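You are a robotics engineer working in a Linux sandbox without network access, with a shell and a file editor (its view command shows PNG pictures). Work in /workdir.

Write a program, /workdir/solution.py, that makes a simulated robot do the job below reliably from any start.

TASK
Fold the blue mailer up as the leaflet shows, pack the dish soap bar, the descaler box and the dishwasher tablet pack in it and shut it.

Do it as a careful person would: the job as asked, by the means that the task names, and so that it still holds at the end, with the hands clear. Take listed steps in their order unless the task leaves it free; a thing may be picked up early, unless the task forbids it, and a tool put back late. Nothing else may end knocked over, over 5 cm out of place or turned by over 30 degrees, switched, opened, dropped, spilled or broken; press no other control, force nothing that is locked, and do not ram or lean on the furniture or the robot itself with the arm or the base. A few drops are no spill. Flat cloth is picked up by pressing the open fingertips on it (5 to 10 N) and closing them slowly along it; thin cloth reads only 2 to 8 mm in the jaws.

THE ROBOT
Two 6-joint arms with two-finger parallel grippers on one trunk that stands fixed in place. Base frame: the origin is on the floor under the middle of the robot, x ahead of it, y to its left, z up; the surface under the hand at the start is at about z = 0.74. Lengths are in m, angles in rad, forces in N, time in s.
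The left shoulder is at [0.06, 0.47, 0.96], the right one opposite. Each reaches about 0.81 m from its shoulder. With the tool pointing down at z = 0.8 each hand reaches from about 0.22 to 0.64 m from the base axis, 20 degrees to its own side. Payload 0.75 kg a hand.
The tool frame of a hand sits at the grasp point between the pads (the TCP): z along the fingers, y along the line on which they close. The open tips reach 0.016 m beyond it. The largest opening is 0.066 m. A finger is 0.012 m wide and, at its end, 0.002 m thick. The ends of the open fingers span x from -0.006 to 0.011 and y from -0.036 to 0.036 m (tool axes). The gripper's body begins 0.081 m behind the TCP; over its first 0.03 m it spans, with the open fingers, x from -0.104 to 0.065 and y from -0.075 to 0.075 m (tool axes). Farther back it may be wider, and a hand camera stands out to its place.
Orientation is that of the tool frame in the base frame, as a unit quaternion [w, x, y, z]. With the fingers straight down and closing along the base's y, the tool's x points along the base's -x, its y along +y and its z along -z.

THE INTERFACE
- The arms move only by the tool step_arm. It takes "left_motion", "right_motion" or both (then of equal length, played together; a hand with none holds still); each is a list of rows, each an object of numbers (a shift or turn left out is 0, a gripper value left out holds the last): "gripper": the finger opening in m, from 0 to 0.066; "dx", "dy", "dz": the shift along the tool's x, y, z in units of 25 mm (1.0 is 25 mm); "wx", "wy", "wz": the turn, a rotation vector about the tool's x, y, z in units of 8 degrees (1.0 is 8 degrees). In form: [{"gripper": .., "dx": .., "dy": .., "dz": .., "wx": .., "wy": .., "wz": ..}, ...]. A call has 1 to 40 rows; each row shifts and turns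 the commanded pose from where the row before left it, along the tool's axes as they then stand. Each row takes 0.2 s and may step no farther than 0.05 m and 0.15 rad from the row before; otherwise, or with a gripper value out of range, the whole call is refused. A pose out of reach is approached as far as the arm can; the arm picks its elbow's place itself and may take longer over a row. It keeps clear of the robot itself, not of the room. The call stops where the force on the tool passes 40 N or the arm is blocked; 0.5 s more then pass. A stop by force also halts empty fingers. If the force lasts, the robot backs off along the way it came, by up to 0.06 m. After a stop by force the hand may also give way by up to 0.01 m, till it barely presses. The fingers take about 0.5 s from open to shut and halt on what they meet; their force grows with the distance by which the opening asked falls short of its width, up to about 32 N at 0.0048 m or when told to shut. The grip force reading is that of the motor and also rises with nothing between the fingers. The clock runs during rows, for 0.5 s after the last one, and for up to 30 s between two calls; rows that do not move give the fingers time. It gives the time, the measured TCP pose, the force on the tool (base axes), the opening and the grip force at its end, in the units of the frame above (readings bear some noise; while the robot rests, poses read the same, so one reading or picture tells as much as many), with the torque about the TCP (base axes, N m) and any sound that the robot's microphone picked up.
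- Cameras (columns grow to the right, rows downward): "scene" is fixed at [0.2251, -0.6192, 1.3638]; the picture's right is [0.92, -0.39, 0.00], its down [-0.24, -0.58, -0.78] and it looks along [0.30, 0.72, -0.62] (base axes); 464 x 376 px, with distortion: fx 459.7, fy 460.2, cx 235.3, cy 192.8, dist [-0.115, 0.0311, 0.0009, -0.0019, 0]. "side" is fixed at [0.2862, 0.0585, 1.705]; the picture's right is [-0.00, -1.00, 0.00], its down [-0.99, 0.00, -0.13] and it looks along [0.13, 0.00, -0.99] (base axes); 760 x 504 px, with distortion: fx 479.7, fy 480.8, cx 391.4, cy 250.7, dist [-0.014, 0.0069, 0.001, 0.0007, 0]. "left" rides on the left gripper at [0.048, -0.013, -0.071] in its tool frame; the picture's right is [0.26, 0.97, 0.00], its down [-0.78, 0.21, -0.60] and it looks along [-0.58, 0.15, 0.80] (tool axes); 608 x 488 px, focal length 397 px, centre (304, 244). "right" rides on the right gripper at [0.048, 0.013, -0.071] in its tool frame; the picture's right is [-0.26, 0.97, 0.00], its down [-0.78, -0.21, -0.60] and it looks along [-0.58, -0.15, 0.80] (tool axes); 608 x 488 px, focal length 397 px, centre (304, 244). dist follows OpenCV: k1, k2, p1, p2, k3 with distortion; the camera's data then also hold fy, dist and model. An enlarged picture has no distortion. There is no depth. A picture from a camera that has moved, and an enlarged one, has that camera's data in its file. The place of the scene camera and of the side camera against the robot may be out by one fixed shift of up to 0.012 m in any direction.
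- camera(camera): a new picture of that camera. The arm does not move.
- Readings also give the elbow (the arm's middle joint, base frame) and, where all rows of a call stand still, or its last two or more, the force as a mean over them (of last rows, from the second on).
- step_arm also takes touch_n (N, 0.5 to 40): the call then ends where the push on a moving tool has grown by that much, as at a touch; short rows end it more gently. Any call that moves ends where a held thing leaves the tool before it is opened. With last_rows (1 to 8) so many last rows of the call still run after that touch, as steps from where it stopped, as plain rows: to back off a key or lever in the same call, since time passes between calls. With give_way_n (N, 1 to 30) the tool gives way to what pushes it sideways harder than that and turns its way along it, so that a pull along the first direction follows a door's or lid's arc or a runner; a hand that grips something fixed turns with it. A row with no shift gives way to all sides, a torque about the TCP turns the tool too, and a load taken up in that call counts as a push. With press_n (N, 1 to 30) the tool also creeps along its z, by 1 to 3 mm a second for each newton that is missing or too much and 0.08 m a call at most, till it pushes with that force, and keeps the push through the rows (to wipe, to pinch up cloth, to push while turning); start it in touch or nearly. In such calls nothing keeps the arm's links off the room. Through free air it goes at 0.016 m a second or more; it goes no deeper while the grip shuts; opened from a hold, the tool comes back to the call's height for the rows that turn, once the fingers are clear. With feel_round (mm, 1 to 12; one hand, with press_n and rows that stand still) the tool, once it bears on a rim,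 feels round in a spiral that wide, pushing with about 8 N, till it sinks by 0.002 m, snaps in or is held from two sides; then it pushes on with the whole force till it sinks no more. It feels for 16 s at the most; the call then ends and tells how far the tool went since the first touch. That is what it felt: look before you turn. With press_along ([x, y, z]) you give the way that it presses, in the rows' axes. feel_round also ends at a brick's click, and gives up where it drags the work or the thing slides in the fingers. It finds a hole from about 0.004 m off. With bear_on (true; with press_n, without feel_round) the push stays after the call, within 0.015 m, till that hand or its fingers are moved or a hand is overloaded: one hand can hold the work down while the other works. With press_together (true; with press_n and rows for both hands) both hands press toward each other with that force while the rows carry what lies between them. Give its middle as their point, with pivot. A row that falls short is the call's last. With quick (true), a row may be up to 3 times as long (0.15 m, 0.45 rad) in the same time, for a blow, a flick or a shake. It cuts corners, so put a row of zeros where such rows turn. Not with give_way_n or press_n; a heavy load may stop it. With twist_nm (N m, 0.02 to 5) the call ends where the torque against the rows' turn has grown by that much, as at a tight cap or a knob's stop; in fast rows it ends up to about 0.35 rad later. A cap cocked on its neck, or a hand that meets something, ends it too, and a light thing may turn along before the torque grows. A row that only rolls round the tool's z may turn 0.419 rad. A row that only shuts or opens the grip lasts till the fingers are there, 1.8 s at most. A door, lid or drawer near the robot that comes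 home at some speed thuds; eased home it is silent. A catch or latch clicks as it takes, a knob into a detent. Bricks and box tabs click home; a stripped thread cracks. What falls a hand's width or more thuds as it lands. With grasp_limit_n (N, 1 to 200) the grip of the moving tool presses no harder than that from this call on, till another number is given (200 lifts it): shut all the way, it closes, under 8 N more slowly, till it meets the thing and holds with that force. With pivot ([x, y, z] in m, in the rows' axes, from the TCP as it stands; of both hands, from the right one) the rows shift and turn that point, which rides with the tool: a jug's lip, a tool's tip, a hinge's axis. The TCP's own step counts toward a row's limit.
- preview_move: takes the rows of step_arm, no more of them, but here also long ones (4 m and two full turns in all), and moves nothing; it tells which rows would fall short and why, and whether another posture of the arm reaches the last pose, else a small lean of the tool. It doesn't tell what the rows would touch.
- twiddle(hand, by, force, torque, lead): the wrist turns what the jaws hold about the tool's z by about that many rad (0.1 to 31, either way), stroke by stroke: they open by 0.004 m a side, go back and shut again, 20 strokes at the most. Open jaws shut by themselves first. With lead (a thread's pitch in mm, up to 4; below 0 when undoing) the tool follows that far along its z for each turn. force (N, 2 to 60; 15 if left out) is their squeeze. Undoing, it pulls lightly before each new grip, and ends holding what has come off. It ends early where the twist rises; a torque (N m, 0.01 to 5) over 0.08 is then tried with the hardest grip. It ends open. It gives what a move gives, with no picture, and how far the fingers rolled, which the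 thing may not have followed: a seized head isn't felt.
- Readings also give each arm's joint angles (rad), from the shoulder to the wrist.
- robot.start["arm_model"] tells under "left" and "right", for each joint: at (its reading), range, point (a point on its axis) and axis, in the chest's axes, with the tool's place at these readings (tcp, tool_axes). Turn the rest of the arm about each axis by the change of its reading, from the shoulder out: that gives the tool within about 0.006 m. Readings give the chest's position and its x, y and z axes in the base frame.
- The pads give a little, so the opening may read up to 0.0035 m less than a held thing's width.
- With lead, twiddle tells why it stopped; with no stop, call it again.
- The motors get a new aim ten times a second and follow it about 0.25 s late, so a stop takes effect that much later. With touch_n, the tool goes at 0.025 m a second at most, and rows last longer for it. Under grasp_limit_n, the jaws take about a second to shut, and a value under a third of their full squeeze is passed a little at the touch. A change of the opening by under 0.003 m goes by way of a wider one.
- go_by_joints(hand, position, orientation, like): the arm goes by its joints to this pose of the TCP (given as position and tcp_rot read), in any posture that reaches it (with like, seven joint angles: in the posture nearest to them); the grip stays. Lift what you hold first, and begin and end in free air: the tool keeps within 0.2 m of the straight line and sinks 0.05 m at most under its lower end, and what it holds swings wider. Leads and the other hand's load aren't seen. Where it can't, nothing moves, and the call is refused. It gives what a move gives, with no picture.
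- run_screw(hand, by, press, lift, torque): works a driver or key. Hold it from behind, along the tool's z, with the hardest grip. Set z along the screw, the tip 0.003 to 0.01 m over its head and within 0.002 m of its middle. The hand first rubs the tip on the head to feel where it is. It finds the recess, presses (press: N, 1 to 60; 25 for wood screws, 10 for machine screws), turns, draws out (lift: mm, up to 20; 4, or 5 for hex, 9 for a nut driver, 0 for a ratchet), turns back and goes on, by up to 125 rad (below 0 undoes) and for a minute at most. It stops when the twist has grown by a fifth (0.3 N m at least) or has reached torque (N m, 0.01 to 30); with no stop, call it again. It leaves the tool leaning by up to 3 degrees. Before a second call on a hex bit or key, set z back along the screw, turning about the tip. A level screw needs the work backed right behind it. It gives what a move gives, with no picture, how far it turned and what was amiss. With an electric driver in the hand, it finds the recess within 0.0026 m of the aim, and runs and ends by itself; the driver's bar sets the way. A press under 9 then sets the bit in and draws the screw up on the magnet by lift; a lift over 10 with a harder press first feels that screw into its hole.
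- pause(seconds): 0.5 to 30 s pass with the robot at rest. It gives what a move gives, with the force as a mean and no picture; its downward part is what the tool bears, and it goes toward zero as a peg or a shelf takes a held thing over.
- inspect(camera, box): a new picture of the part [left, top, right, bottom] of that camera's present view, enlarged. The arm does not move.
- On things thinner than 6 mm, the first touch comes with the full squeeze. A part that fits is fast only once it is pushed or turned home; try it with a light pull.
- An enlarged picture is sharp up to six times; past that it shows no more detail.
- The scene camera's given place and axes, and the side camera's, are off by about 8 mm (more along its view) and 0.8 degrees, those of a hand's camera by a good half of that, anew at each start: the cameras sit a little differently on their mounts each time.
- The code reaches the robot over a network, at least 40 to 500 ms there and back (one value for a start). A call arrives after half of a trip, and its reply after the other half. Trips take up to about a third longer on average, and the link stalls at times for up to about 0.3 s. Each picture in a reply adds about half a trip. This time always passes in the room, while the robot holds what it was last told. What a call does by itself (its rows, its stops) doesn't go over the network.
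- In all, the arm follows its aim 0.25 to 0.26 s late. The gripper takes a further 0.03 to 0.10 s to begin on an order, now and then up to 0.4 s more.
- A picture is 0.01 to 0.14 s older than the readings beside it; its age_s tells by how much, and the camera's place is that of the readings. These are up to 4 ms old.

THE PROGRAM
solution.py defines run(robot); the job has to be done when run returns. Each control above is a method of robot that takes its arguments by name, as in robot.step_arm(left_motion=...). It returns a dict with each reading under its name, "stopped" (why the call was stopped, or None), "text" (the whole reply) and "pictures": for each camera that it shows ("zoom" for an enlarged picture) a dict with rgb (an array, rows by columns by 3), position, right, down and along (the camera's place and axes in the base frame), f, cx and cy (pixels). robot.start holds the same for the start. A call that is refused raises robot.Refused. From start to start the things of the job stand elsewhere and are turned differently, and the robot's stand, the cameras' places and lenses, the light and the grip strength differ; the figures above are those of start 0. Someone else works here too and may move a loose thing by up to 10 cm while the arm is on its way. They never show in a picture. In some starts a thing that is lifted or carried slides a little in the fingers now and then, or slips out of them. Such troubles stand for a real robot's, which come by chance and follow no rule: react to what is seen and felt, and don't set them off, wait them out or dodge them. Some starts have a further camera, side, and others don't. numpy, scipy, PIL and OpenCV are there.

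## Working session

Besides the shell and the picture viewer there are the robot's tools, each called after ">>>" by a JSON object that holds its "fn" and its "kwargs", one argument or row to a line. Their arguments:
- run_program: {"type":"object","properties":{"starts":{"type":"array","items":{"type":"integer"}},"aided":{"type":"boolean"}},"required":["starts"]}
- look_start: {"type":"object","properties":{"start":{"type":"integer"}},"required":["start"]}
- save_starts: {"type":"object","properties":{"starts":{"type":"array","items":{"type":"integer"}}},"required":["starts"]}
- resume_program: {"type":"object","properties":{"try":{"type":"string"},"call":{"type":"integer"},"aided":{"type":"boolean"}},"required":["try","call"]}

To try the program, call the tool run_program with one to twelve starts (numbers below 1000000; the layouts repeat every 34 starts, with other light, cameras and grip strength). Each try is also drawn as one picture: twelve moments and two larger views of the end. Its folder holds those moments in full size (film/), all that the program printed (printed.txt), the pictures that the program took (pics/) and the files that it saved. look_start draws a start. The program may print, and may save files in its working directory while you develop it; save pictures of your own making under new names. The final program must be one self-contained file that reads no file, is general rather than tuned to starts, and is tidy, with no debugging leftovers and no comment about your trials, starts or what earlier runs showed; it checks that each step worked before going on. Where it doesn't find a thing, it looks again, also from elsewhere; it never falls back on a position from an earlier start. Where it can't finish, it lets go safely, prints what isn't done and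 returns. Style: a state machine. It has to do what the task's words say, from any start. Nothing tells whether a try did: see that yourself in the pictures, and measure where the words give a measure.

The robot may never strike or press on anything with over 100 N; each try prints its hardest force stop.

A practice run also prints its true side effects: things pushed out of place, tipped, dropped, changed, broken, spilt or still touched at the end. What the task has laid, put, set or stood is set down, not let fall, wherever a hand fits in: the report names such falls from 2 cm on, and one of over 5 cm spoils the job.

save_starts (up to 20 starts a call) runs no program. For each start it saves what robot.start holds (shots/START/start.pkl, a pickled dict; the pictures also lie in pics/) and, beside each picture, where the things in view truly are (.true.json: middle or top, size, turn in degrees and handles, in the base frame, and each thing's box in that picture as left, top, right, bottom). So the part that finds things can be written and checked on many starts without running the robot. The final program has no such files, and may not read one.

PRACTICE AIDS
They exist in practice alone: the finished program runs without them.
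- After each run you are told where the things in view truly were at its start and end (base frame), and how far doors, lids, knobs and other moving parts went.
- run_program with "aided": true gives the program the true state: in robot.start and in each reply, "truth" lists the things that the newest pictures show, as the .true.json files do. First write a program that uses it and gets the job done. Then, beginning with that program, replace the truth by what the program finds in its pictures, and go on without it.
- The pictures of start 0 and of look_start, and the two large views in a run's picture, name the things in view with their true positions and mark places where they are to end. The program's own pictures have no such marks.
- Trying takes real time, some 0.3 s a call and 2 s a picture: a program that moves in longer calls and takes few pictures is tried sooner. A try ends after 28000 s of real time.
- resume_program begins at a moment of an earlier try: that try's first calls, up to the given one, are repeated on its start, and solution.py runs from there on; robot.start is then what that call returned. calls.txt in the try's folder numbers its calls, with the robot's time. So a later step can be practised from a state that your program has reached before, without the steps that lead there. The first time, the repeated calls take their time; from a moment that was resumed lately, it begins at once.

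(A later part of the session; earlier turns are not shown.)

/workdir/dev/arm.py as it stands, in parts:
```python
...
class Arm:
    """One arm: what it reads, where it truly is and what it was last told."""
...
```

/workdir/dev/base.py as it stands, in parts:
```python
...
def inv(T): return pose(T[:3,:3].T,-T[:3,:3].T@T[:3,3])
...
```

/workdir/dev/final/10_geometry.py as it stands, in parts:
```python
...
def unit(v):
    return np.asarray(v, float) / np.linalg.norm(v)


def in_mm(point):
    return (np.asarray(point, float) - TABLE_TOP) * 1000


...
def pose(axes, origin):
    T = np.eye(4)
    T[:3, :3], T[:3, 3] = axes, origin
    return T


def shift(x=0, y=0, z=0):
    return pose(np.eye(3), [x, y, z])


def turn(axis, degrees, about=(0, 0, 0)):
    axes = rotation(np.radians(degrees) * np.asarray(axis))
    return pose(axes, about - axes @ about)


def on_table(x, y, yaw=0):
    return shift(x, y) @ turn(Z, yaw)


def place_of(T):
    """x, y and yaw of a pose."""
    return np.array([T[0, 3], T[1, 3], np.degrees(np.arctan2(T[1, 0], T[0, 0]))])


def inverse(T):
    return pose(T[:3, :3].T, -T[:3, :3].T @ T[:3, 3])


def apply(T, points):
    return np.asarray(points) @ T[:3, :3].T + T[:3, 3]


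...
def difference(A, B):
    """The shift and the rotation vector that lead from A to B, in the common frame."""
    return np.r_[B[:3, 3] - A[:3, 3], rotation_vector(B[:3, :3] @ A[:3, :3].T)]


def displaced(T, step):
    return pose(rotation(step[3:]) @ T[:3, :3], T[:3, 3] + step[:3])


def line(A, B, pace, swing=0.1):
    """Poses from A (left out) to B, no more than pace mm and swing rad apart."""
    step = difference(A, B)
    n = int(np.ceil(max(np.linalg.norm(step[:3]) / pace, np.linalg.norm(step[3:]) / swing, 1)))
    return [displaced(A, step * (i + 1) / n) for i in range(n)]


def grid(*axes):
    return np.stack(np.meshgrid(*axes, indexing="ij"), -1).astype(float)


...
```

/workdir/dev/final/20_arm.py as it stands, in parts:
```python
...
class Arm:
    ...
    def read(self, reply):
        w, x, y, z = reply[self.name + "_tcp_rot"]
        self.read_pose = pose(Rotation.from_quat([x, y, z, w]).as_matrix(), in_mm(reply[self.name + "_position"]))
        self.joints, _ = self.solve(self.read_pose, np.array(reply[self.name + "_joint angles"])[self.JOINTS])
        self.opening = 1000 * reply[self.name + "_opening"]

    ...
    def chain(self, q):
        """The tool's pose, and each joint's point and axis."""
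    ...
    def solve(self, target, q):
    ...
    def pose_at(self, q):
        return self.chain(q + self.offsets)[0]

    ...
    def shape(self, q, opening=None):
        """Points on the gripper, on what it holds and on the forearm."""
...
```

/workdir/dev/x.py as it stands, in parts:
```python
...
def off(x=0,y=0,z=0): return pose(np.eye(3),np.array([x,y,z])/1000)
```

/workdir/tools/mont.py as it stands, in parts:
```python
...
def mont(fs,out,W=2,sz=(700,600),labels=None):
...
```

```bash
cd /workdir/dev/final; cat > 30_mailer.py <<'E'
# ---------------------------------------------------------------- the mailer

CARD = 2.8
HALF_DEPTH, HALF_WIDTH = 45.55, 83.3
WALL, WALL_TOP, LID = 63, 6.85, 87.6
EAR_CREASE, EAR_END = 79.9, 121
WING_CREASE, TUCK_CREASE = 72.3, 196


def panel_table():
    """For each panel: its parent, its outline on the flat blank, and a point and the direction of its crease."""
    def mirrored(half):
        return half + [(x, -y) for x, y in half[::-1]]

    table = {
        "base": (None, mirrored([(-45.55, 83.3), (45.55, 83.3)]), (0, 0), (1, 0)),
        "front": ("base", mirrored([(-97, 2), (-101, 8.5), (-107.8, 11.3), (-107.8, 79.9), (-45.55, 79.9)]),
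                  (-45.55, 0), (0, 1)),
        "back": ("base", mirrored([(45.55, 79.9), (108.4, 79.9)]), (45.55, 0), (0, -1)),
        "lid": ("back", mirrored([(108.4, 72.3), (196, 72.3)]), (108.4, 0), (0, -1)),
        "tuck": ("lid", mirrored([(196, 67.2), (230, 67.2), (239, 65.5), (246.3, 60.6), (251, 53.5), (252.7, 45)]),
                 (196, 0), (0, -1))}
    outer = [(-45.5, 83.3), (-46.7, 89.5), (-46.7, 146.3), (46.7, 146.3), (46.7, 89.5), (45.5, 83.3)]
    top = [(-42.4, 146.3), (-42.3, 153.15), (42.3, 153.15), (42.4, 146.3)]
    inner = [(-42.3, 153.15), (-39.2, 213.9), (39.2, 213.9), (42.3, 153.15)]
    ear = [(49, 79.9), (49, 116.6), (53.2, 121), (90.3, 121), (104.9, 96), (106, 79.9)]
    wing = [(111.7, 72.3), (112.8, 81), (117.2, 92.8), (124.9, 104), (136.5, 116.2), (148.5, 125.6), (170.2, 125.6),
            (189.6, 72.3)]
    for k, side in SIDES.items():
        for name, parent, outline in (("outer", "base", outer), ("top", side + " outer", top),
                                      ("inner", side + " top", inner), ("back ear", "back", ear),
                                      ("front ear", "front", [(-x, y) for x, y in ear[::-1]]), ("wing", "lid", wing)):
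            table[f"{side} {name}"] = (parent, [(x, k * y) for x, y in outline[::k]], (0, k * outline[0][1]), (k, 0))
    return table


PANELS = panel_table()
NAMES = list(PANELS)
OUTLINES = [np.array(outline) for _, outline, _, _ in PANELS.values()]
CREASE_POINTS = np.array([[*point, 0] for _, _, point, _ in PANELS.values()], float)
CREASE_AXES = np.array([[*axis, 0] for _, _, _, axis in PANELS.values()], float)


def hinges_above(name):
    return [] if name == "base" else [name] + hinges_above(PANELS[name][0])


MOVED_BY = np.array([[hinge in hinges_above(name) for hinge in NAMES] for name in NAMES])


def panel_poses(angles):
    """For each panel, the transform from the flat blank to the mailer's frame."""
    poses = {"base": shift(z=CARD / 2)}
    for name, point, axis in zip(NAMES[1:], CREASE_POINTS[1:], CREASE_AXES[1:]):
        poses[name] = poses[PANELS[name][0]] @ turn(axis, angles.get(name, 0), point)
    return poses


def panel_map():
    labels = np.full((1040, 1040), 255, np.uint8)
    for index, outline in enumerate(OUTLINES):
        cv2.fillPoly(labels, [np.int32((outline[:, ::-1] * 2 + 520) * 16)], index, shift=4)
    return labels


PANEL_MAP = panel_map()


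def panel_at(points):
    """Index of the panel at points of the flat blank; 255 beside it."""
    cells = np.clip(np.rint(points[..., :2] * 2 + 520), 0, 1039).astype(int)
    return PANEL_MAP[cells[..., 0], cells[..., 1]]


def edge_samples(spacing=4):
    """Points along the panels' edges: panel index, place, outward normal, and whether the edge is a cut one."""
    rows = []
    for index, outline in enumerate(OUTLINES):
        for a, b in zip(outline, np.roll(outline, -1, 0)):
            along, count = unit(b - a), max(1, int(np.linalg.norm(b - a) / spacing))
            for point in a + (b - a) * (np.arange(count)[:, None] + 0.5) / count:
                at_tab = abs(point[0]) < 12 and abs(point[1]) > 213
                if not at_tab:
                    rows.append([index, *point, -along[1], along[0]])
    rows = np.array(rows)
    return rows[:, 0].astype(int), rows[:, 1:3], rows[:, 3:], panel_at(rows[:, 1:3] + 1.2 * rows[:, 3:]) == 255


EDGE_PANEL, EDGE_POINT, EDGE_NORMAL, EDGE_IS_CUT = edge_samples()
CARD_POINTS = np.vstack([grid(np.arange(-108, 253, 6), np.arange(-213, 214, 6), [0]).reshape(-1, 3),
                         np.c_[EDGE_POINT - 0.6 * EDGE_NORMAL, 0 * EDGE_PANEL]])
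CARD_POINTS = CARD_POINTS[panel_at(CARD_POINTS) < 255]


class Mailer:
    """What is known of the mailer: its pose on the table and the angle of each crease."""

    def __init__(self, frame, angles=None):
        self.frame = frame
        self.angles = {name: 0.0 for name in NAMES[1:]} | (angles or {})

    def changed(self, frame=None, **angles):
        return Mailer(self.frame if frame is None else frame, self.angles | angles)

    def poses(self):
        return self.frame @ np.array(list(panel_poses(self.angles).values()))

    def points(self):
        T = self.poses()[panel_at(CARD_POINTS)]
        return np.einsum("nij,nj->ni", T[:, :3, :3], CARD_POINTS) + T[:, :3, 3]

    def first_hit(self, eye, rays):
        """How many ray lengths from the eye each ray meets a face of the card; infinity if it does not."""
        poses = self.poses()
        origins = np.einsum("pji,pj->pi", poses[:, :3, :3], eye - poses[:, :3, 3])[:, None]
        directions = rays @ poses[:, :3, :3]
        slope = np.where(np.abs(directions[..., 2]) > 1e-9, directions[..., 2], 1e-9)
        reach = (np.sign(origins[..., 2]) * CARD / 2 - origins[..., 2]) / slope
        inside = panel_at(origins[..., :2] + reach[..., None] * directions[..., :2]) == np.arange(len(NAMES))[:, None]
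        return np.where(inside & (reach > 0), reach, np.inf).min(0)


E
cat > 40_view.py <<'E'
# ---------------------------------------------------------------- pictures

def camera_pose(picture):
    axes = Rotation.from_matrix(np.stack([picture["right"], picture["down"], picture["along"]], 1)).as_matrix()
    return pose(axes, in_mm(picture["position"]))


def sample(image, pixels):
    flat = np.float32(pixels).reshape(len(pixels), -1, 2)
    return cv2.remap(image, flat[..., 0], flat[..., 1], cv2.INTER_LINEAR, borderValue=0).reshape(pixels.shape[:-1])


class View:
    """A picture with its camera, and its pixels sorted by colour against that of the table's wood."""

    def __init__(self, picture, source, joints=None):
        self.source, self.joints, self.pose = source, joints, camera_pose(picture)
        self.focal, self.centre = picture["f"], np.array([picture["cx"], picture["cy"]]) - 0.5
        rgb = picture["rgb"]
        if picture.get("dist") is not None:
            def matrix(fy):
                return np.array([[self.focal, 0, self.centre[0]], [0, fy, self.centre[1]], [0, 0, 1]])
            rgb = cv2.undistort(rgb, matrix(picture.get("fy", self.focal)), np.array(picture["dist"], float), None,
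                                matrix(self.focal))
        self.size = np.array(rgb.shape[1::-1])
        red, green, blue = cv2.split(cv2.GaussianBlur(np.float32(rgb), (0, 0), 0.7) + 8)
        self.contrast = blue - red
        blueness, greenness, light = np.log(blue / red), np.log(green / red), (red + green + blue) / 3
        warm = (blueness < -0.12) & (greenness > -0.4) & (red > 70)
        middle, _ = self.project(grid(np.arange(300, 540, 4), np.arange(-290, 220, 4), [0]).reshape(-1, 3))
        u, v = np.int32(middle[self.contains(middle)]).T
        wood = (v[warm[v, u]], u[warm[v, u]]) if warm[v, u].sum() > 150 else warm if warm.any() else slice(None)
        self.blueness = blueness - np.median(blueness[wood])
        self.greenness = greenness - np.median(greenness[wood])
        self.light = light / np.median(light[wood])
        self.neutral = 0.9 * np.clip(-np.median(blueness[wood]), 0.4, 0.65)
        self.blue = np.float32((self.blueness > self.neutral + 0.28) & (self.greenness > 0.25))
        self.wood = np.float32((np.abs(self.blueness) < 0.22) & (np.abs(self.greenness) < 0.1) & (self.light > 0.3))
        self.ground = np.float32((self.blueness < 0.25) & (self.light > 0.25)
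                                 | (self.blueness < self.neutral + 0.15) & (self.light > 0.85))

    @property
    def eye(self):
        return self.pose[:3, 3]

    def project(self, points):
        local = (points - self.eye) @ self.pose[:3, :3]
        depth = np.maximum(local[..., 2], 1.0)
        return local[..., :2] / depth[..., None] * self.focal + self.centre, depth

    def rays(self, pixels):
        return np.c_[(pixels - self.centre) / self.focal, np.ones(len(pixels))] @ self.pose[:3, :3].T

    def contains(self, pixels, margin=3):
        return ((pixels > margin) & (pixels < self.size - 1 - margin)).all(-1)

    def seen_at(self, image, points):
        return sample(image, self.project(points)[0])


def best_match(evidence, centre, span, height, outlines, yaws, cell, ring):
    """The place at which flat outlines best fit the evidence (a function of points: +1 on the thing, -1 beside it).

    Gives the pose, and the share of the thing and of a ring round it that agree.
    """
    radius = int((max(np.linalg.norm(outline, axis=1).max() for outline in outlines) + ring) / cell) + 1
    xs, ys = (c + cell * np.arange(-radius - s // cell, radius + s // cell + 1) for c, s in zip(centre, span))
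    seen = np.float32(evidence(grid(xs, ys, [height])[:, :, 0]))
    best = (-np.inf, None, 0, 0)
    for yaw in yaws:
        inside = np.zeros((2 * radius + 1,) * 2, np.uint8)
        for outline in outlines:
            corners = outline @ turn(Z, yaw)[:2, :2].T / cell + radius
            cv2.fillPoly(inside, [np.int32(corners[:, ::-1] * 16)], 1, shift=4)
        around = cv2.dilate(inside, cv2.getStructuringElement(cv2.MORPH_ELLIPSE, (2 * int(ring / cell) + 1,) * 2)) - inside
        scores = cv2.matchTemplate(seen, np.float32(inside) - around, cv2.TM_CCORR)
        i, j = np.unravel_index(scores.argmax(), scores.shape)
        if scores[i, j] > best[0]:
            patch = seen[i:i + 2 * radius + 1, j:j + 2 * radius + 1]
            best = (scores[i, j], on_table(xs[i + radius], ys[j + radius], yaw), patch[inside > 0].mean(),
                    -patch[around > 0].mean())
    return best[1:]


def card_evidence(views):
    def evidence(points):
        votes = np.array([view.seen_at(view.blue - view.wood, points) for view in views])
        return votes.sum(0) / np.maximum(np.abs(votes).sum(0), 1)
    return evidence


def match_edges(view, mailer, reach):
    """Pair the card's edges that should show with the nearest change from blue to ground, within reach mm.

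    Gives the points, their panels, the direction in space in which each was measured, and by how many mm it is off.
    """
    T = mailer.poses()[EDGE_PANEL]
    face = T[:, :3, 2] * np.sign(((view.eye - T[:, :3, 3]) * T[:, :3, 2]).sum(1))[:, None]
    points = np.einsum("nij,nj->ni", T[:, :3, :2], EDGE_POINT) + T[:, :3, 3] + face * CARD / 2
    outward = np.einsum("nij,nj->ni", T[:, :3, :2], EDGE_NORMAL)
    pixels, depth = view.project(points)
    sight = (points - view.eye) / np.linalg.norm(points - view.eye, axis=1)[:, None]
    across = np.cross(sight, np.cross(outward, face))
    across *= np.sign((across * outward).sum(1))[:, None] / (np.linalg.norm(across, axis=1)[:, None] + 1e-9)
    normal = (across @ view.pose[:3, :2])
    mm_per_pixel = depth / view.focal * np.linalg.norm(normal, axis=1)
    normal /= np.linalg.norm(normal, axis=1)[:, None] + 1e-9
    use = np.flatnonzero(view.contains(pixels) & (depth > 40) & ((sight * face).sum(1) < -0.15))
    shows = np.abs(mailer.first_hit(view.eye, points[use] - 1.5 * outward[use] - view.eye) - 1) * depth[use] < 1.5
    free = np.isinf(mailer.first_hit(view.eye, points[use] + 3.5 * across[use] - view.eye))
    cut_shows = EDGE_IS_CUT[use] & (-(sight * outward).sum(1) * CARD / mm_per_pixel > 3)[use]
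    use = use[shows & (free | cut_shows)]
    if len(use) == 0:
        return points[use], EDGE_PANEL[use], across[use], np.zeros(0)
    span = np.clip(reach / np.median(mm_per_pixel[use]), 3, 70)
    offsets, width = np.linspace(-span, span, 49), max(1.0, span / 24)

    def profile(image, lead):
        return sample(image, pixels[use, None] + (offsets + lead * width)[:, None] * normal[use, None])

    step = profile(view.contrast, -1) - profile(view.contrast, 1)
    peak = step >= ndimage.maximum_filter1d(step, 2 * int(2.5 * width * 24 / span) + 1, axis=1)
    beyond = np.maximum(profile(view.ground, 2.5), profile(view.ground, 5))
    valid = peak & (step > 10) & (profile(view.blue, -2.5) > 0.5) & (beyond > 0.5)
    valid[:, [0, -1]] = False
    nearest = np.where(valid, np.abs(offsets), np.inf).argmin(1)
    found = valid.any(1)
    use = use[found]
    return points[use], EDGE_PANEL[use], across[use], offsets[nearest[found]] * mm_per_pixel[use]


def robust_weights(misses, reach):
    return 1 / (1 + (misses / max(reach / 4, 0.5)) ** 2)


E
cat > 50_calibration.py <<'E'
# ---------------------------------------------------------------- calibration on the flat blank

def find_blank(views):
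    """The flat blank's pose, to within the error of the cameras."""
    frame, inside, _ = best_match(card_evidence(views), (390, 0), (220, 320), CARD, OUTLINES, range(-90, 91, 4), 5, 25)
    return frame if inside > 0.45 else None


def sight_blank(view, frame):
    """The camera's pose against the flat blank and how sharply that is known, or None if too little of it shows."""
    x, y, yaw = place_of(frame)
    seeming, inside, _ = best_match(card_evidence([view]), (x, y), (48, 48), CARD, OUTLINES, yaw + np.arange(-10, 11, 2), 3, 20)
    if inside < 0.1:
        return None
    blank, given = Mailer(seeming), view.pose
    prior = np.diag(1 / np.r_[[10] * 3, [0.06] * 3] ** 2)
    for reach in (14, 10, 7, 5, 3, 2, 1.5, 1.5):
        points, _, across, misses = match_edges(view, blank, reach)
        J = -np.hstack([across, np.cross(points - view.eye, across)])
        weighted = J.T * robust_weights(misses, reach)
        information = weighted @ J
        step = np.linalg.solve(information + prior, weighted @ misses - prior @ difference(given, view.pose))
        view.pose = displaced(view.pose, step)
    relative, view.pose = inverse(seeming) @ view.pose, given
    if (np.abs(misses) < 1).sum() < 50 or np.median(np.abs(misses)) > 0.6:
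        return None
    spread = np.linalg.inv(information + prior / 100) + np.diag(np.r_[[0.5] * 3, [0.002] * 3] ** 2)
    return relative, np.linalg.cholesky(np.linalg.inv(spread)).T


def calibrate(arms, views, frame):
    """Fit the joint offsets, the cameras' places and the blank's pose to all sightings of the blank.

    Sets the arms; gives the blank's pose, the fixed cameras' poses and how many sightings of each camera agree.
    """
    sightings = [(view, *sighting) for view in views if (sighting := sight_blank(view, frame))]
    given = {arm.name: arm.camera for arm in arms.values()}
    given |= {view.source: view.pose for view in views if view.joints is None}
    by_name = {arm.name: arm for arm in arms.values()}
    spread = np.r_[[40, 40, 10], np.tile([0.03, 0.02, 0.02, 0.05, 0.03, 0.07], 2), np.tile([6] * 3 + [0.012] * 3, len(given))]

    def unpack(values):
        values = values * spread
        offsets = dict(zip(by_name, values[3:15].reshape(2, 6)))
        cameras = {name: displaced(T, step) for (name, T), step in zip(given.items(), values[15:].reshape(-1, 6))}
        return on_table(*(place_of(frame) + values[:3])), offsets, cameras

    def disagreement(values):
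        blank, offsets, cameras = unpack(values)
        rows = []
        for view, relative, sharpness in sightings:
            T = cameras[view.source]
            if view.joints is not None:
                T = by_name[view.source].chain(view.joints + offsets[view.source])[0] @ T
            rows.append(sharpness @ difference(blank @ relative, T))
        return np.reshape(rows, (-1, 6))

    fit = least_squares(lambda values: np.r_[disagreement(values).ravel(), values], np.zeros(len(spread)),
                        loss="soft_l1", f_scale=2.5, max_nfev=25)
    blank, offsets, cameras = unpack(fit.x)
    for name, arm in by_name.items():
        arm.offsets, arm.camera = offsets[name], cameras.pop(name)
    agreeing = [view.source for (view, _, _), row in zip(sightings, disagreement(fit.x)) if np.linalg.norm(row) < 7]
    return blank, cameras, {name: agreeing.count(name) for name in given}


E
cat > /workdir/tools/fl.py <<'E'
import sys,pickle,glob,json,os,time
sys.path.insert(0,'/workdir/tools'); from mont import mont
exec(compile(''.join(open(f).read() for f in sorted(glob.glob('/workdir/dev/final/*.py'))),'/workdir/tmp/all.py','exec'))
open('/workdir/tmp/all.py','w').write(''.join(open(f).read() for f in sorted(glob.glob('/workdir/dev/final/*.py'))))
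np.set_printoptions(precision=1,suppress=True,linewidth=200)
TP=pickle.load(open('/workdir/tmp/true_pose.pkl','rb'))
def true_M(s): y,c=TP[s%34]; return on_table(c[0],c[1],np.degrees(y))
def start(s): return pickle.load(open(f'/workdir/shots/{s}/start.pkl','rb'))
def truth(s):
    T={}
    for f in glob.glob(f'/workdir/shots/{s}/pics/*.true.json'):
        for t in json.load(open(f))['things']: T[t['name']]=t
    return T
SAVED=list(range(34))+list(range(1020,1040))
def rundir(n,s=None): return sorted(glob.glob(f'/workdir/runs/{n:03d}_start{"*" if s is None else s}'))
def overlay(view,rgb,m,col=(0,255,255),reach=3):
    im=rgb[:,:,::-1].copy()
    P=m.poses()
    for T,o in zip(P,OUTLINES):
        p=np.vstack([np.linspace(a,b,12) for a,b in zip(o,np.roll(o,-1,0))]); sg=np.sign((view.eye-T[:3,3])@T[:3,2]); Q=apply(T,np.c_[p,np.full(len(p),sg*1.4)]); uv,d=view.project(Q)
        vis=(m.first_hit(view.eye,Q-view.eye)>1-4/d)&(d>15)
        for i in range(len(uv)-1):
            if vis[i] and vis[i+1]: cv2.line(im,tuple(np.int32(uv[i]*8)),tuple(np.int32(uv[i+1]*8)),col,1,cv2.LINE_AA,3)
    if reach:
        p,_,a,ms=match_edges(view,m,reach)
        for u in view.project(p+a*ms[:,None])[0]: cv2.circle(im,tuple(np.int32(u*8)),12,(0,0,255),-1,cv2.LINE_AA,3)
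    return im
E
cd /workdir; cat > tmp/t.py <<'E'
exec(open('/workdir/tools/fl.py').read())
for s in SAVED:
    st=start(s); t=time.time(); V=[View(p,n) for n,p in st['pictures'].items() if n=='scene']; M=find_blank(V)
    r=sight_blank(V[0],true_M(s))
    print(s,None if M is None else place_of(M)-place_of(true_M(s)), None if r is None else difference(V[0].pose,true_M(s)@r[0])*[1,1,1,57,57,57], round(time.time()-t,2)) if s<16 or M is None else 0
for s in (22,12):
    st=start(s); L=[l for l in pickle.load(open(f'runs/006_start{s}/log.pkl','rb')) if 'pic' in l]; arms={k:Arm(st,k) for k in SIDES}; V=[]
    for l in L:
        a=arms[1 if l['cam']=='left' else -1]; a.read(l['r']); V.append(View(l['pic'],l['cam'],a.joints))
    V.append(View(st['pictures']['scene'],'scene')); t=time.time(); c0={k:a.camera for k,a in arms.items()}
    M=find_blank(V); B,cams,n=calibrate(arms,V,M); print(place_of(M),place_of(B),place_of(true_M(s)),n,time.time()-t)
    for k,a in arms.items(): print(np.degrees(a.offsets),difference(c0[k],a.camera)*[1,1,1,57,57,57])
E
python3 tmp/t.py
```

```text
0 [ 7.   9.3 -1.3] [-6.4 -0.5 -9.3 -0.1 -0.8  0.9] 1.0
1 [-1.8 -2.3  1.9] [  3.9 -14.2 -14.1   0.3   0.2  -0.7] 0.68
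2 [ 4.6  1.1 -1.1] [-8.7 -2.9 -4.4  0.1  0.1 -0.7] 0.63
3 [-0.3 -5.3 -2. ] [-1.9  0.4  2.8  0.2 -0.2  0.5] 0.54
4 [-8.  12.4  1. ] [  3.1  -2.6 -14.2  -0.1   0.1  -0.5] 0.63
5 [22.6  2.6  1.2] [ -0.5 -12.6 -10.8  -0.3   0.8  -0.4] 0.6
6 [ 25.  -25.8  -0.9] None 0.55
7 [12.1 -6.  -0.7] [ -5.3  16.5 -10.   -0.    0.2   0.2] 0.57
8 [ 2.4  4.9 -0.8] [-5.6  9.5  1.3 -0.6 -0.1  0.1] 0.55
9 [-1.2 14.4  1.7] [ 1.1  3.8 -6.7 -0.4  0.4 -0.9] 0.56
10 [11.6 13.8  0.2] [-2.3  2.  -3.9 -0.3  0.   1.3] 0.54
11 [ 1.1 15.8  1.1] [-6.  -1.3 -2.7 -0.6 -0.2 -0.3] 0.6
12 [-10.5  -3.1  -1.5] [  5.9  -4.3 -13.9   0.3  -0.8  -0.1] 0.56
13 [ 6.2 -1.1 -0.3] [-9.3 -7.  -2.5  0.2  0.6  0.7] 0.64
14 [ 21.4 -15.7  -0.1] [-2.9 -1.1  4.3  0.8  0.8  0.2] 0.57
15 [  3.5 -12.    0.9] [ 0.2  1.8 -4.8  0.2  0.1  0.1] 0.62
21 None None 0.65
[305.  25.  -2.] [302.4  23.7  -0.7] [304.8  25.1  -0.6] {'left': 11, 'right': 10, 'scene': 1} 7.940932512283325
[-0.6 -0.1  0.2  2.   0.4 -2.5] [ 1.4  1.  -3.2 -0.5 -0.3  0.1]
[-0.2 -0.3  0.3  0.5  0.7 -4.2] [ 0.4 -1.7 -4.  -0.6 -0.1 -0.1]
[270. -40.   2.] [260.2 -34.4  -0.3] [270.5 -36.9  -0.5] {'left': 9, 'right': 10, 'scene': 1} 5.981996297836304
[ 1.3  0.4 -0.1 -3.9  2.8 -2.6] [-2.9 -2.8 -4.6 -0.  -0.4  0.1]
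[-0.3 -0.4  0.5  1.9  2.1  0.5] [ 2.7 -1.3  1.9 -0.2  0.2  0. ]
```

```bash
cd /workdir; cat > tmp/t.py <<'E'
exec(open('/workdir/tools/fl.py').read())
for s in (12,22):
    st=start(s); L=[l for l in pickle.load(open(f'runs/006_start{s}/log.pkl','rb')) if 'pic' in l]; arms={k:Arm(st,k) for k in SIDES}; V=[]
    for l in L:
        a=arms[1 if l['cam']=='left' else -1]; a.read(l['r']); V.append(View(l['pic'],l['cam'],a.joints))
    M=find_blank(V); B,cams,n=calibrate(arms,V,M); print(place_of(M),place_of(B),place_of(true_M(s)),n); ims=[]
    for v,l in zip(V,L):
        a=arms[1 if v.source=='left' else -1]; r=sight_blank(v,M); T=a.pose_at(v.joints)@a.camera
        if r: print(v.source,np.degrees(v.joints).round(),difference(B@r[0],T)*[1,1,1,57,57,57],np.linalg.norm(r[1]@difference(B@r[0],T)).round(1), np.sqrt(np.diag(np.linalg.inv(r[1].T@r[1])))[:3], 'blank seen',place_of(T@inverse(r[0]))-place_of(B),(T@inverse(r[0]))[2,3].round(1))
        else: print('none')
        v.pose=T; ims.append(overlay(v,l['pic']['rgb'],Mailer(B)))
    if s==12: mont(ims[::2],'tmp/a.png',4,(480,385))
E
python3 tmp/t.py
```

```text
[270. -40.   2.] [260.1 -34.4  -0.3] [270.5 -36.9  -0.5] {'left': 9, 'right': 10}
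right [67. 16. 96. -0. 68. 67.] [ 1.1 -0.6  1.8  0.2  0.2 -0.1] 1.4 [1.4 1.2 1.6] blank seen [ 0.4  0.  -0.1] 1.6
right [ 67.  24. 103.  -0.  52.  67.] [-0.1 -0.1  1.3 -0.   0.1 -0.2] 1.9 [0.8 0.8 1.3] blank seen [-0.3 -0.5 -0.2] 1.0
right [ 61.  18. 125.  -0.  37.  61.] [ 0.1  1.4 -0.6 -0.4 -0.2 -0.2] 1.4 [0.6 1.3 1.2] blank seen [ 1.1  0.3 -0.2] -1.2
right [ 58.  15. 106.  -1.  61. -31.] [-0.3 -0.8 -1.6  0.2  0.1 -0.1] 2.8 [0.7 0.7 0.8] blank seen [-0.3  0.  -0.1] -1.0
right [ 54.  19. 119.  -0.  40. -36.] [ 0.4 -0.7  0.9  0.1  0.1 -0.2] 2.1 [0.6 0.9 0.8] blank seen [ 0.8 -0.6 -0.2] 1.1
right [ 45.  14. 132.  60.  24. -99.] [ 0.6  0.5 -0.8 -0.  -0.2  0.5] 3.8 [1.  0.6 0.9] blank seen [-0.8  0.5  0.5] -0.9
right [ 24.  16. 146.  96.  41. -67.] [ 0.6 -0.1 -0.6 -0.  -0.2  0. ] 1.6 [0.7 0.6 0.9] blank seen [ 1.  -0.1  0. ] -0.6
right [ 20.  26. 152. 109.  59. -89.] [-0.2 -0.6  0.5 -0.4  0.1  0.3] 3.9 [0.6 0.7 0.7] blank seen [-1.6 -1.1  0.3] -1.4
none
right [ 52.  21. 126. 171.   5. -91.] [ 1.6 -1.4 -1.2  0.2 -0.3  0.1] 2.8 [0.9 1.4 1.5] blank seen [ 2.2 -1.   0.1] -1.1
right [ 58.  30.  96. 165. -46. -98.] [-2.6 -1.2 -0.5  0.8  0.7  0.7] 8.8 [1.  1.5 1.4] blank seen [-4.6  0.6  0.7] 0.2
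right [  58.   26.   95.  175.  -53. -106.] [ 0.6 -2.  -1.5  0.5 -0.5 -0.2] 3.7 [1.  1.6 1.4] blank seen [ 2.1 -0.6 -0.2] -1.3
left [71. 28. 77. -0. 75. 71.] [-1.   1.4 -0.7  0.1 -0.1 -0. ] 2.5 [1.4 1.3 1.6] blank seen [-0.7  1.9 -0. ] -0.6
left [71. 36. 83. -0. 61. 71.] [-0.6  0.8 -0.4  0.1 -0.   0. ] 1.7 [0.8 0.9 1.2] blank seen [-0.6  0.9  0. ] -0.5
left [ 66.  27. 109.  -1.  45.  67.] [ 0.3 -1.5 -0.8  0.5 -0.2  0.2] 1.7 [0.6 1.1 1.1] blank seen [ 1.1 -0.2  0.2] -1.7
left [ 63.  25.  88.  -0.  67. -27.] [-0.2  0.3 -0.9 -0.2 -0.1  0. ] 1.7 [0.7 0.7 0.8] blank seen [ 0.3 -0.6  0. ] -0.3
none
left [ 54.  21. 118.  48.  23. -78.] [ 0.6 -0.7  0.4  0.2 -0.1 -0.3] 2.3 [0.9 1.3 0.8] blank seen [-0.1 -0.4 -0.3] -0.1
left [ 39.  20. 138. 104.  34. -60.] [ 2.1  0.4  0.8  0.1  0.2 -0.2] 4.1 [0.6 0.6 0.7] blank seen [ 1.1  0.4 -0.2] 0.4
left [ 38.  26. 145. 123.  55. -83.] [-88.5  47.   30.9   0.8   1.3   5.2] 80.0 [1.2 3.4 3.3] blank seen [-72.1  47.9   5.2] 28.1
none
left [  60.   28.  112. -105.   10.  174.] [ 0.5  1.8 -0.1 -0.4  0.  -0.5] 2.3 [0.9 1.4 1.8] blank seen [-0.3  1.1 -0.5] 0.5
left [ 67.  41.  79. -32.  54.  87.] [-0.8  1.4 -1.3 -0.2 -0.1 -0.4] 1.8 [0.9 2.1 1.8] blank seen [-0.8  1.  -0.4] -1.1
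left [69. 31. 73.  2. 78. 71.] [-0.1 -0.4 -1.6  0.1 -0.3 -0. ] 1.9 [1.4 1.2 1.6] blank seen [ 1.1  0.1 -0. ] -1.3
[305.  25.  -2.] [302.4  23.6  -0.7] [304.8  25.1  -0.6] {'left': 11, 'right': 10}
right [66. 28. 76. -0. 76. 66.] [-0.7  0.2 -0.4  0.  -0.1  0. ] 1.1 [0.9 1.1 1. ] blank seen [-0.5  0.4  0. ] -0.3
right [66. 35. 83. -0. 61. 66.] [-0.7  0.5  0.1 -0.1 -0.1 -0.1] 1.5 [0.7 0.9 1.1] blank seen [-0.4  0.1 -0.1] 0.1
right [ 61.  27. 109.  -0.  45.  60.] [-0.3  0.   0.1 -0.3 -0.  -0.1] 1.4 [0.6 1.3 1.3] blank seen [-0.1 -0.7 -0.1] -0.5
right [ 58.  26.  86.  -0.  68. -32.] [-0.4  0.3 -0.1 -0.1  0.  -0. ] 0.8 [0.9 0.7 0.7] blank seen [-0.4  0.1 -0. ] -0.2
right [ 55.  29. 102.   0.  48. -35.] [ 0.1 -0.2  0.1  0.   0.1 -0. ] 0.7 [0.6 0.8 0.8] blank seen [ 0.1 -0.2 -0. ] 0.1
right [ 49.  23. 116.  48.  27. -83.] [ 0.3  0.2  0.1 -0.2 -0.1  0.1] 1.7 [0.9 0.7 0.6] blank seen [ 0.  -0.2  0.1] -0.4
right [ 33.  22. 134.  96.  37. -56.] [-0.  -0.1  0.2 -0.1  0.  -0.2] 1.7 [0.6 0.7 0.8] blank seen [ 0.7 -0.5 -0.2] -0.4
none
none
right [  54.   30.  110. -111.    6.  177.] [ 0.6 -0.6 -0.9  0.2 -0.1  0.2] 1.1 [0.9 1.4 1.8] blank seen [ 0.6 -0.1  0.2] -0.6
right [ 55.  30. 110. -95.   7. 160.] [ 0.2 -0.5 -0.7  0.  -0.1  0.1] 0.6 [0.8 1.2 1.6] blank seen [ 0.2 -0.5  0.1] -0.6
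right [ 55.  25. 113. -54.   3. 119.] [ 0.7  0.2  0.2 -0.1 -0.1  0. ] 1.7 [0.7 1.  1.3] blank seen [ 0.8 -0.   0. ] 0.0
left [64. 20. 91. -1. 70. 64.] [ 0.6  0.2  0.6 -0.1  0.1  0.1] 0.7 [1.3 1.1 1.5] blank seen [ 0.1 -0.3  0.1] 0.5
left [64. 28. 96. -1. 55. 64.] [ 0.1 -0.2  0.6 -0.1  0.1  0. ] 0.7 [0.8 0.9 1.2] blank seen [-0.3 -0.3  0. ] 0.4
left [ 57.  21. 119.  -1.  40.  58.] [-0.4 -0.4  0.2  0.2 -0.   0. ] 0.9 [0.7 1.2 1.4] blank seen [-0.3  0.1  0. ] -0.3
left [ 55.  19.  98.  -1.  63. -35.] [-0.   0.1 -0.1 -0.1 -0.   0.1] 1.2 [0.8 0.7 0.7] blank seen [ 0.4 -0.2  0.1] 0.1
left [ 50.  24. 112.  -1.  44. -39.] [ 0.2  0.3  0.1  0.1  0.1 -0.1] 0.8 [0.6 0.9 0.8] blank seen [-0.1  0.4 -0.1] -0.2
left [ 43.  18. 124.  53.  27. -94.] [ 0.  -0.4 -0.1 -0.1 -0.  -0.1] 1.0 [0.8 0.7 0.6] blank seen [-0.1 -0.6 -0.1] 0.1
left [ 24.  19. 138.  90.  40. -59.] [ 0.1 -0.   0.2  0.1 -0.   0. ] 0.7 [0.7 0.6 0.9] blank seen [0.1 0.2 0. ] -0.1
left [ 19.  26. 145. 104.  57. -81.] [-0.4  0.1  0.5  0.   0.  -0. ] 0.9 [0.6 0.7 0.7] blank seen [-0.5  0.2 -0. ] 0.3
none
left [ 49.  25. 118.  88.   2.  -9.] [ 0.1  1.  -0.8 -0.2 -0.1 -0.2] 1.3 [0.7 1.  1.3] blank seen [ 0.   0.7 -0.2] -0.6
left [ 49.  25. 118.  89.   2. -10.] [ 0.2  0.8 -0.7 -0.1 -0.1 -0.2] 1.0 [0.7 1.  1.3] blank seen [ 0.1  0.4 -0.2] -0.5
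left [ 42.  -0. 129.  60.  42.  16.] [0.3 0.  0.1 0.1 0.  0.1] 0.7 [0.7 0.8 0.7] blank seen [0.3 0.3 0.1] -0.0
```

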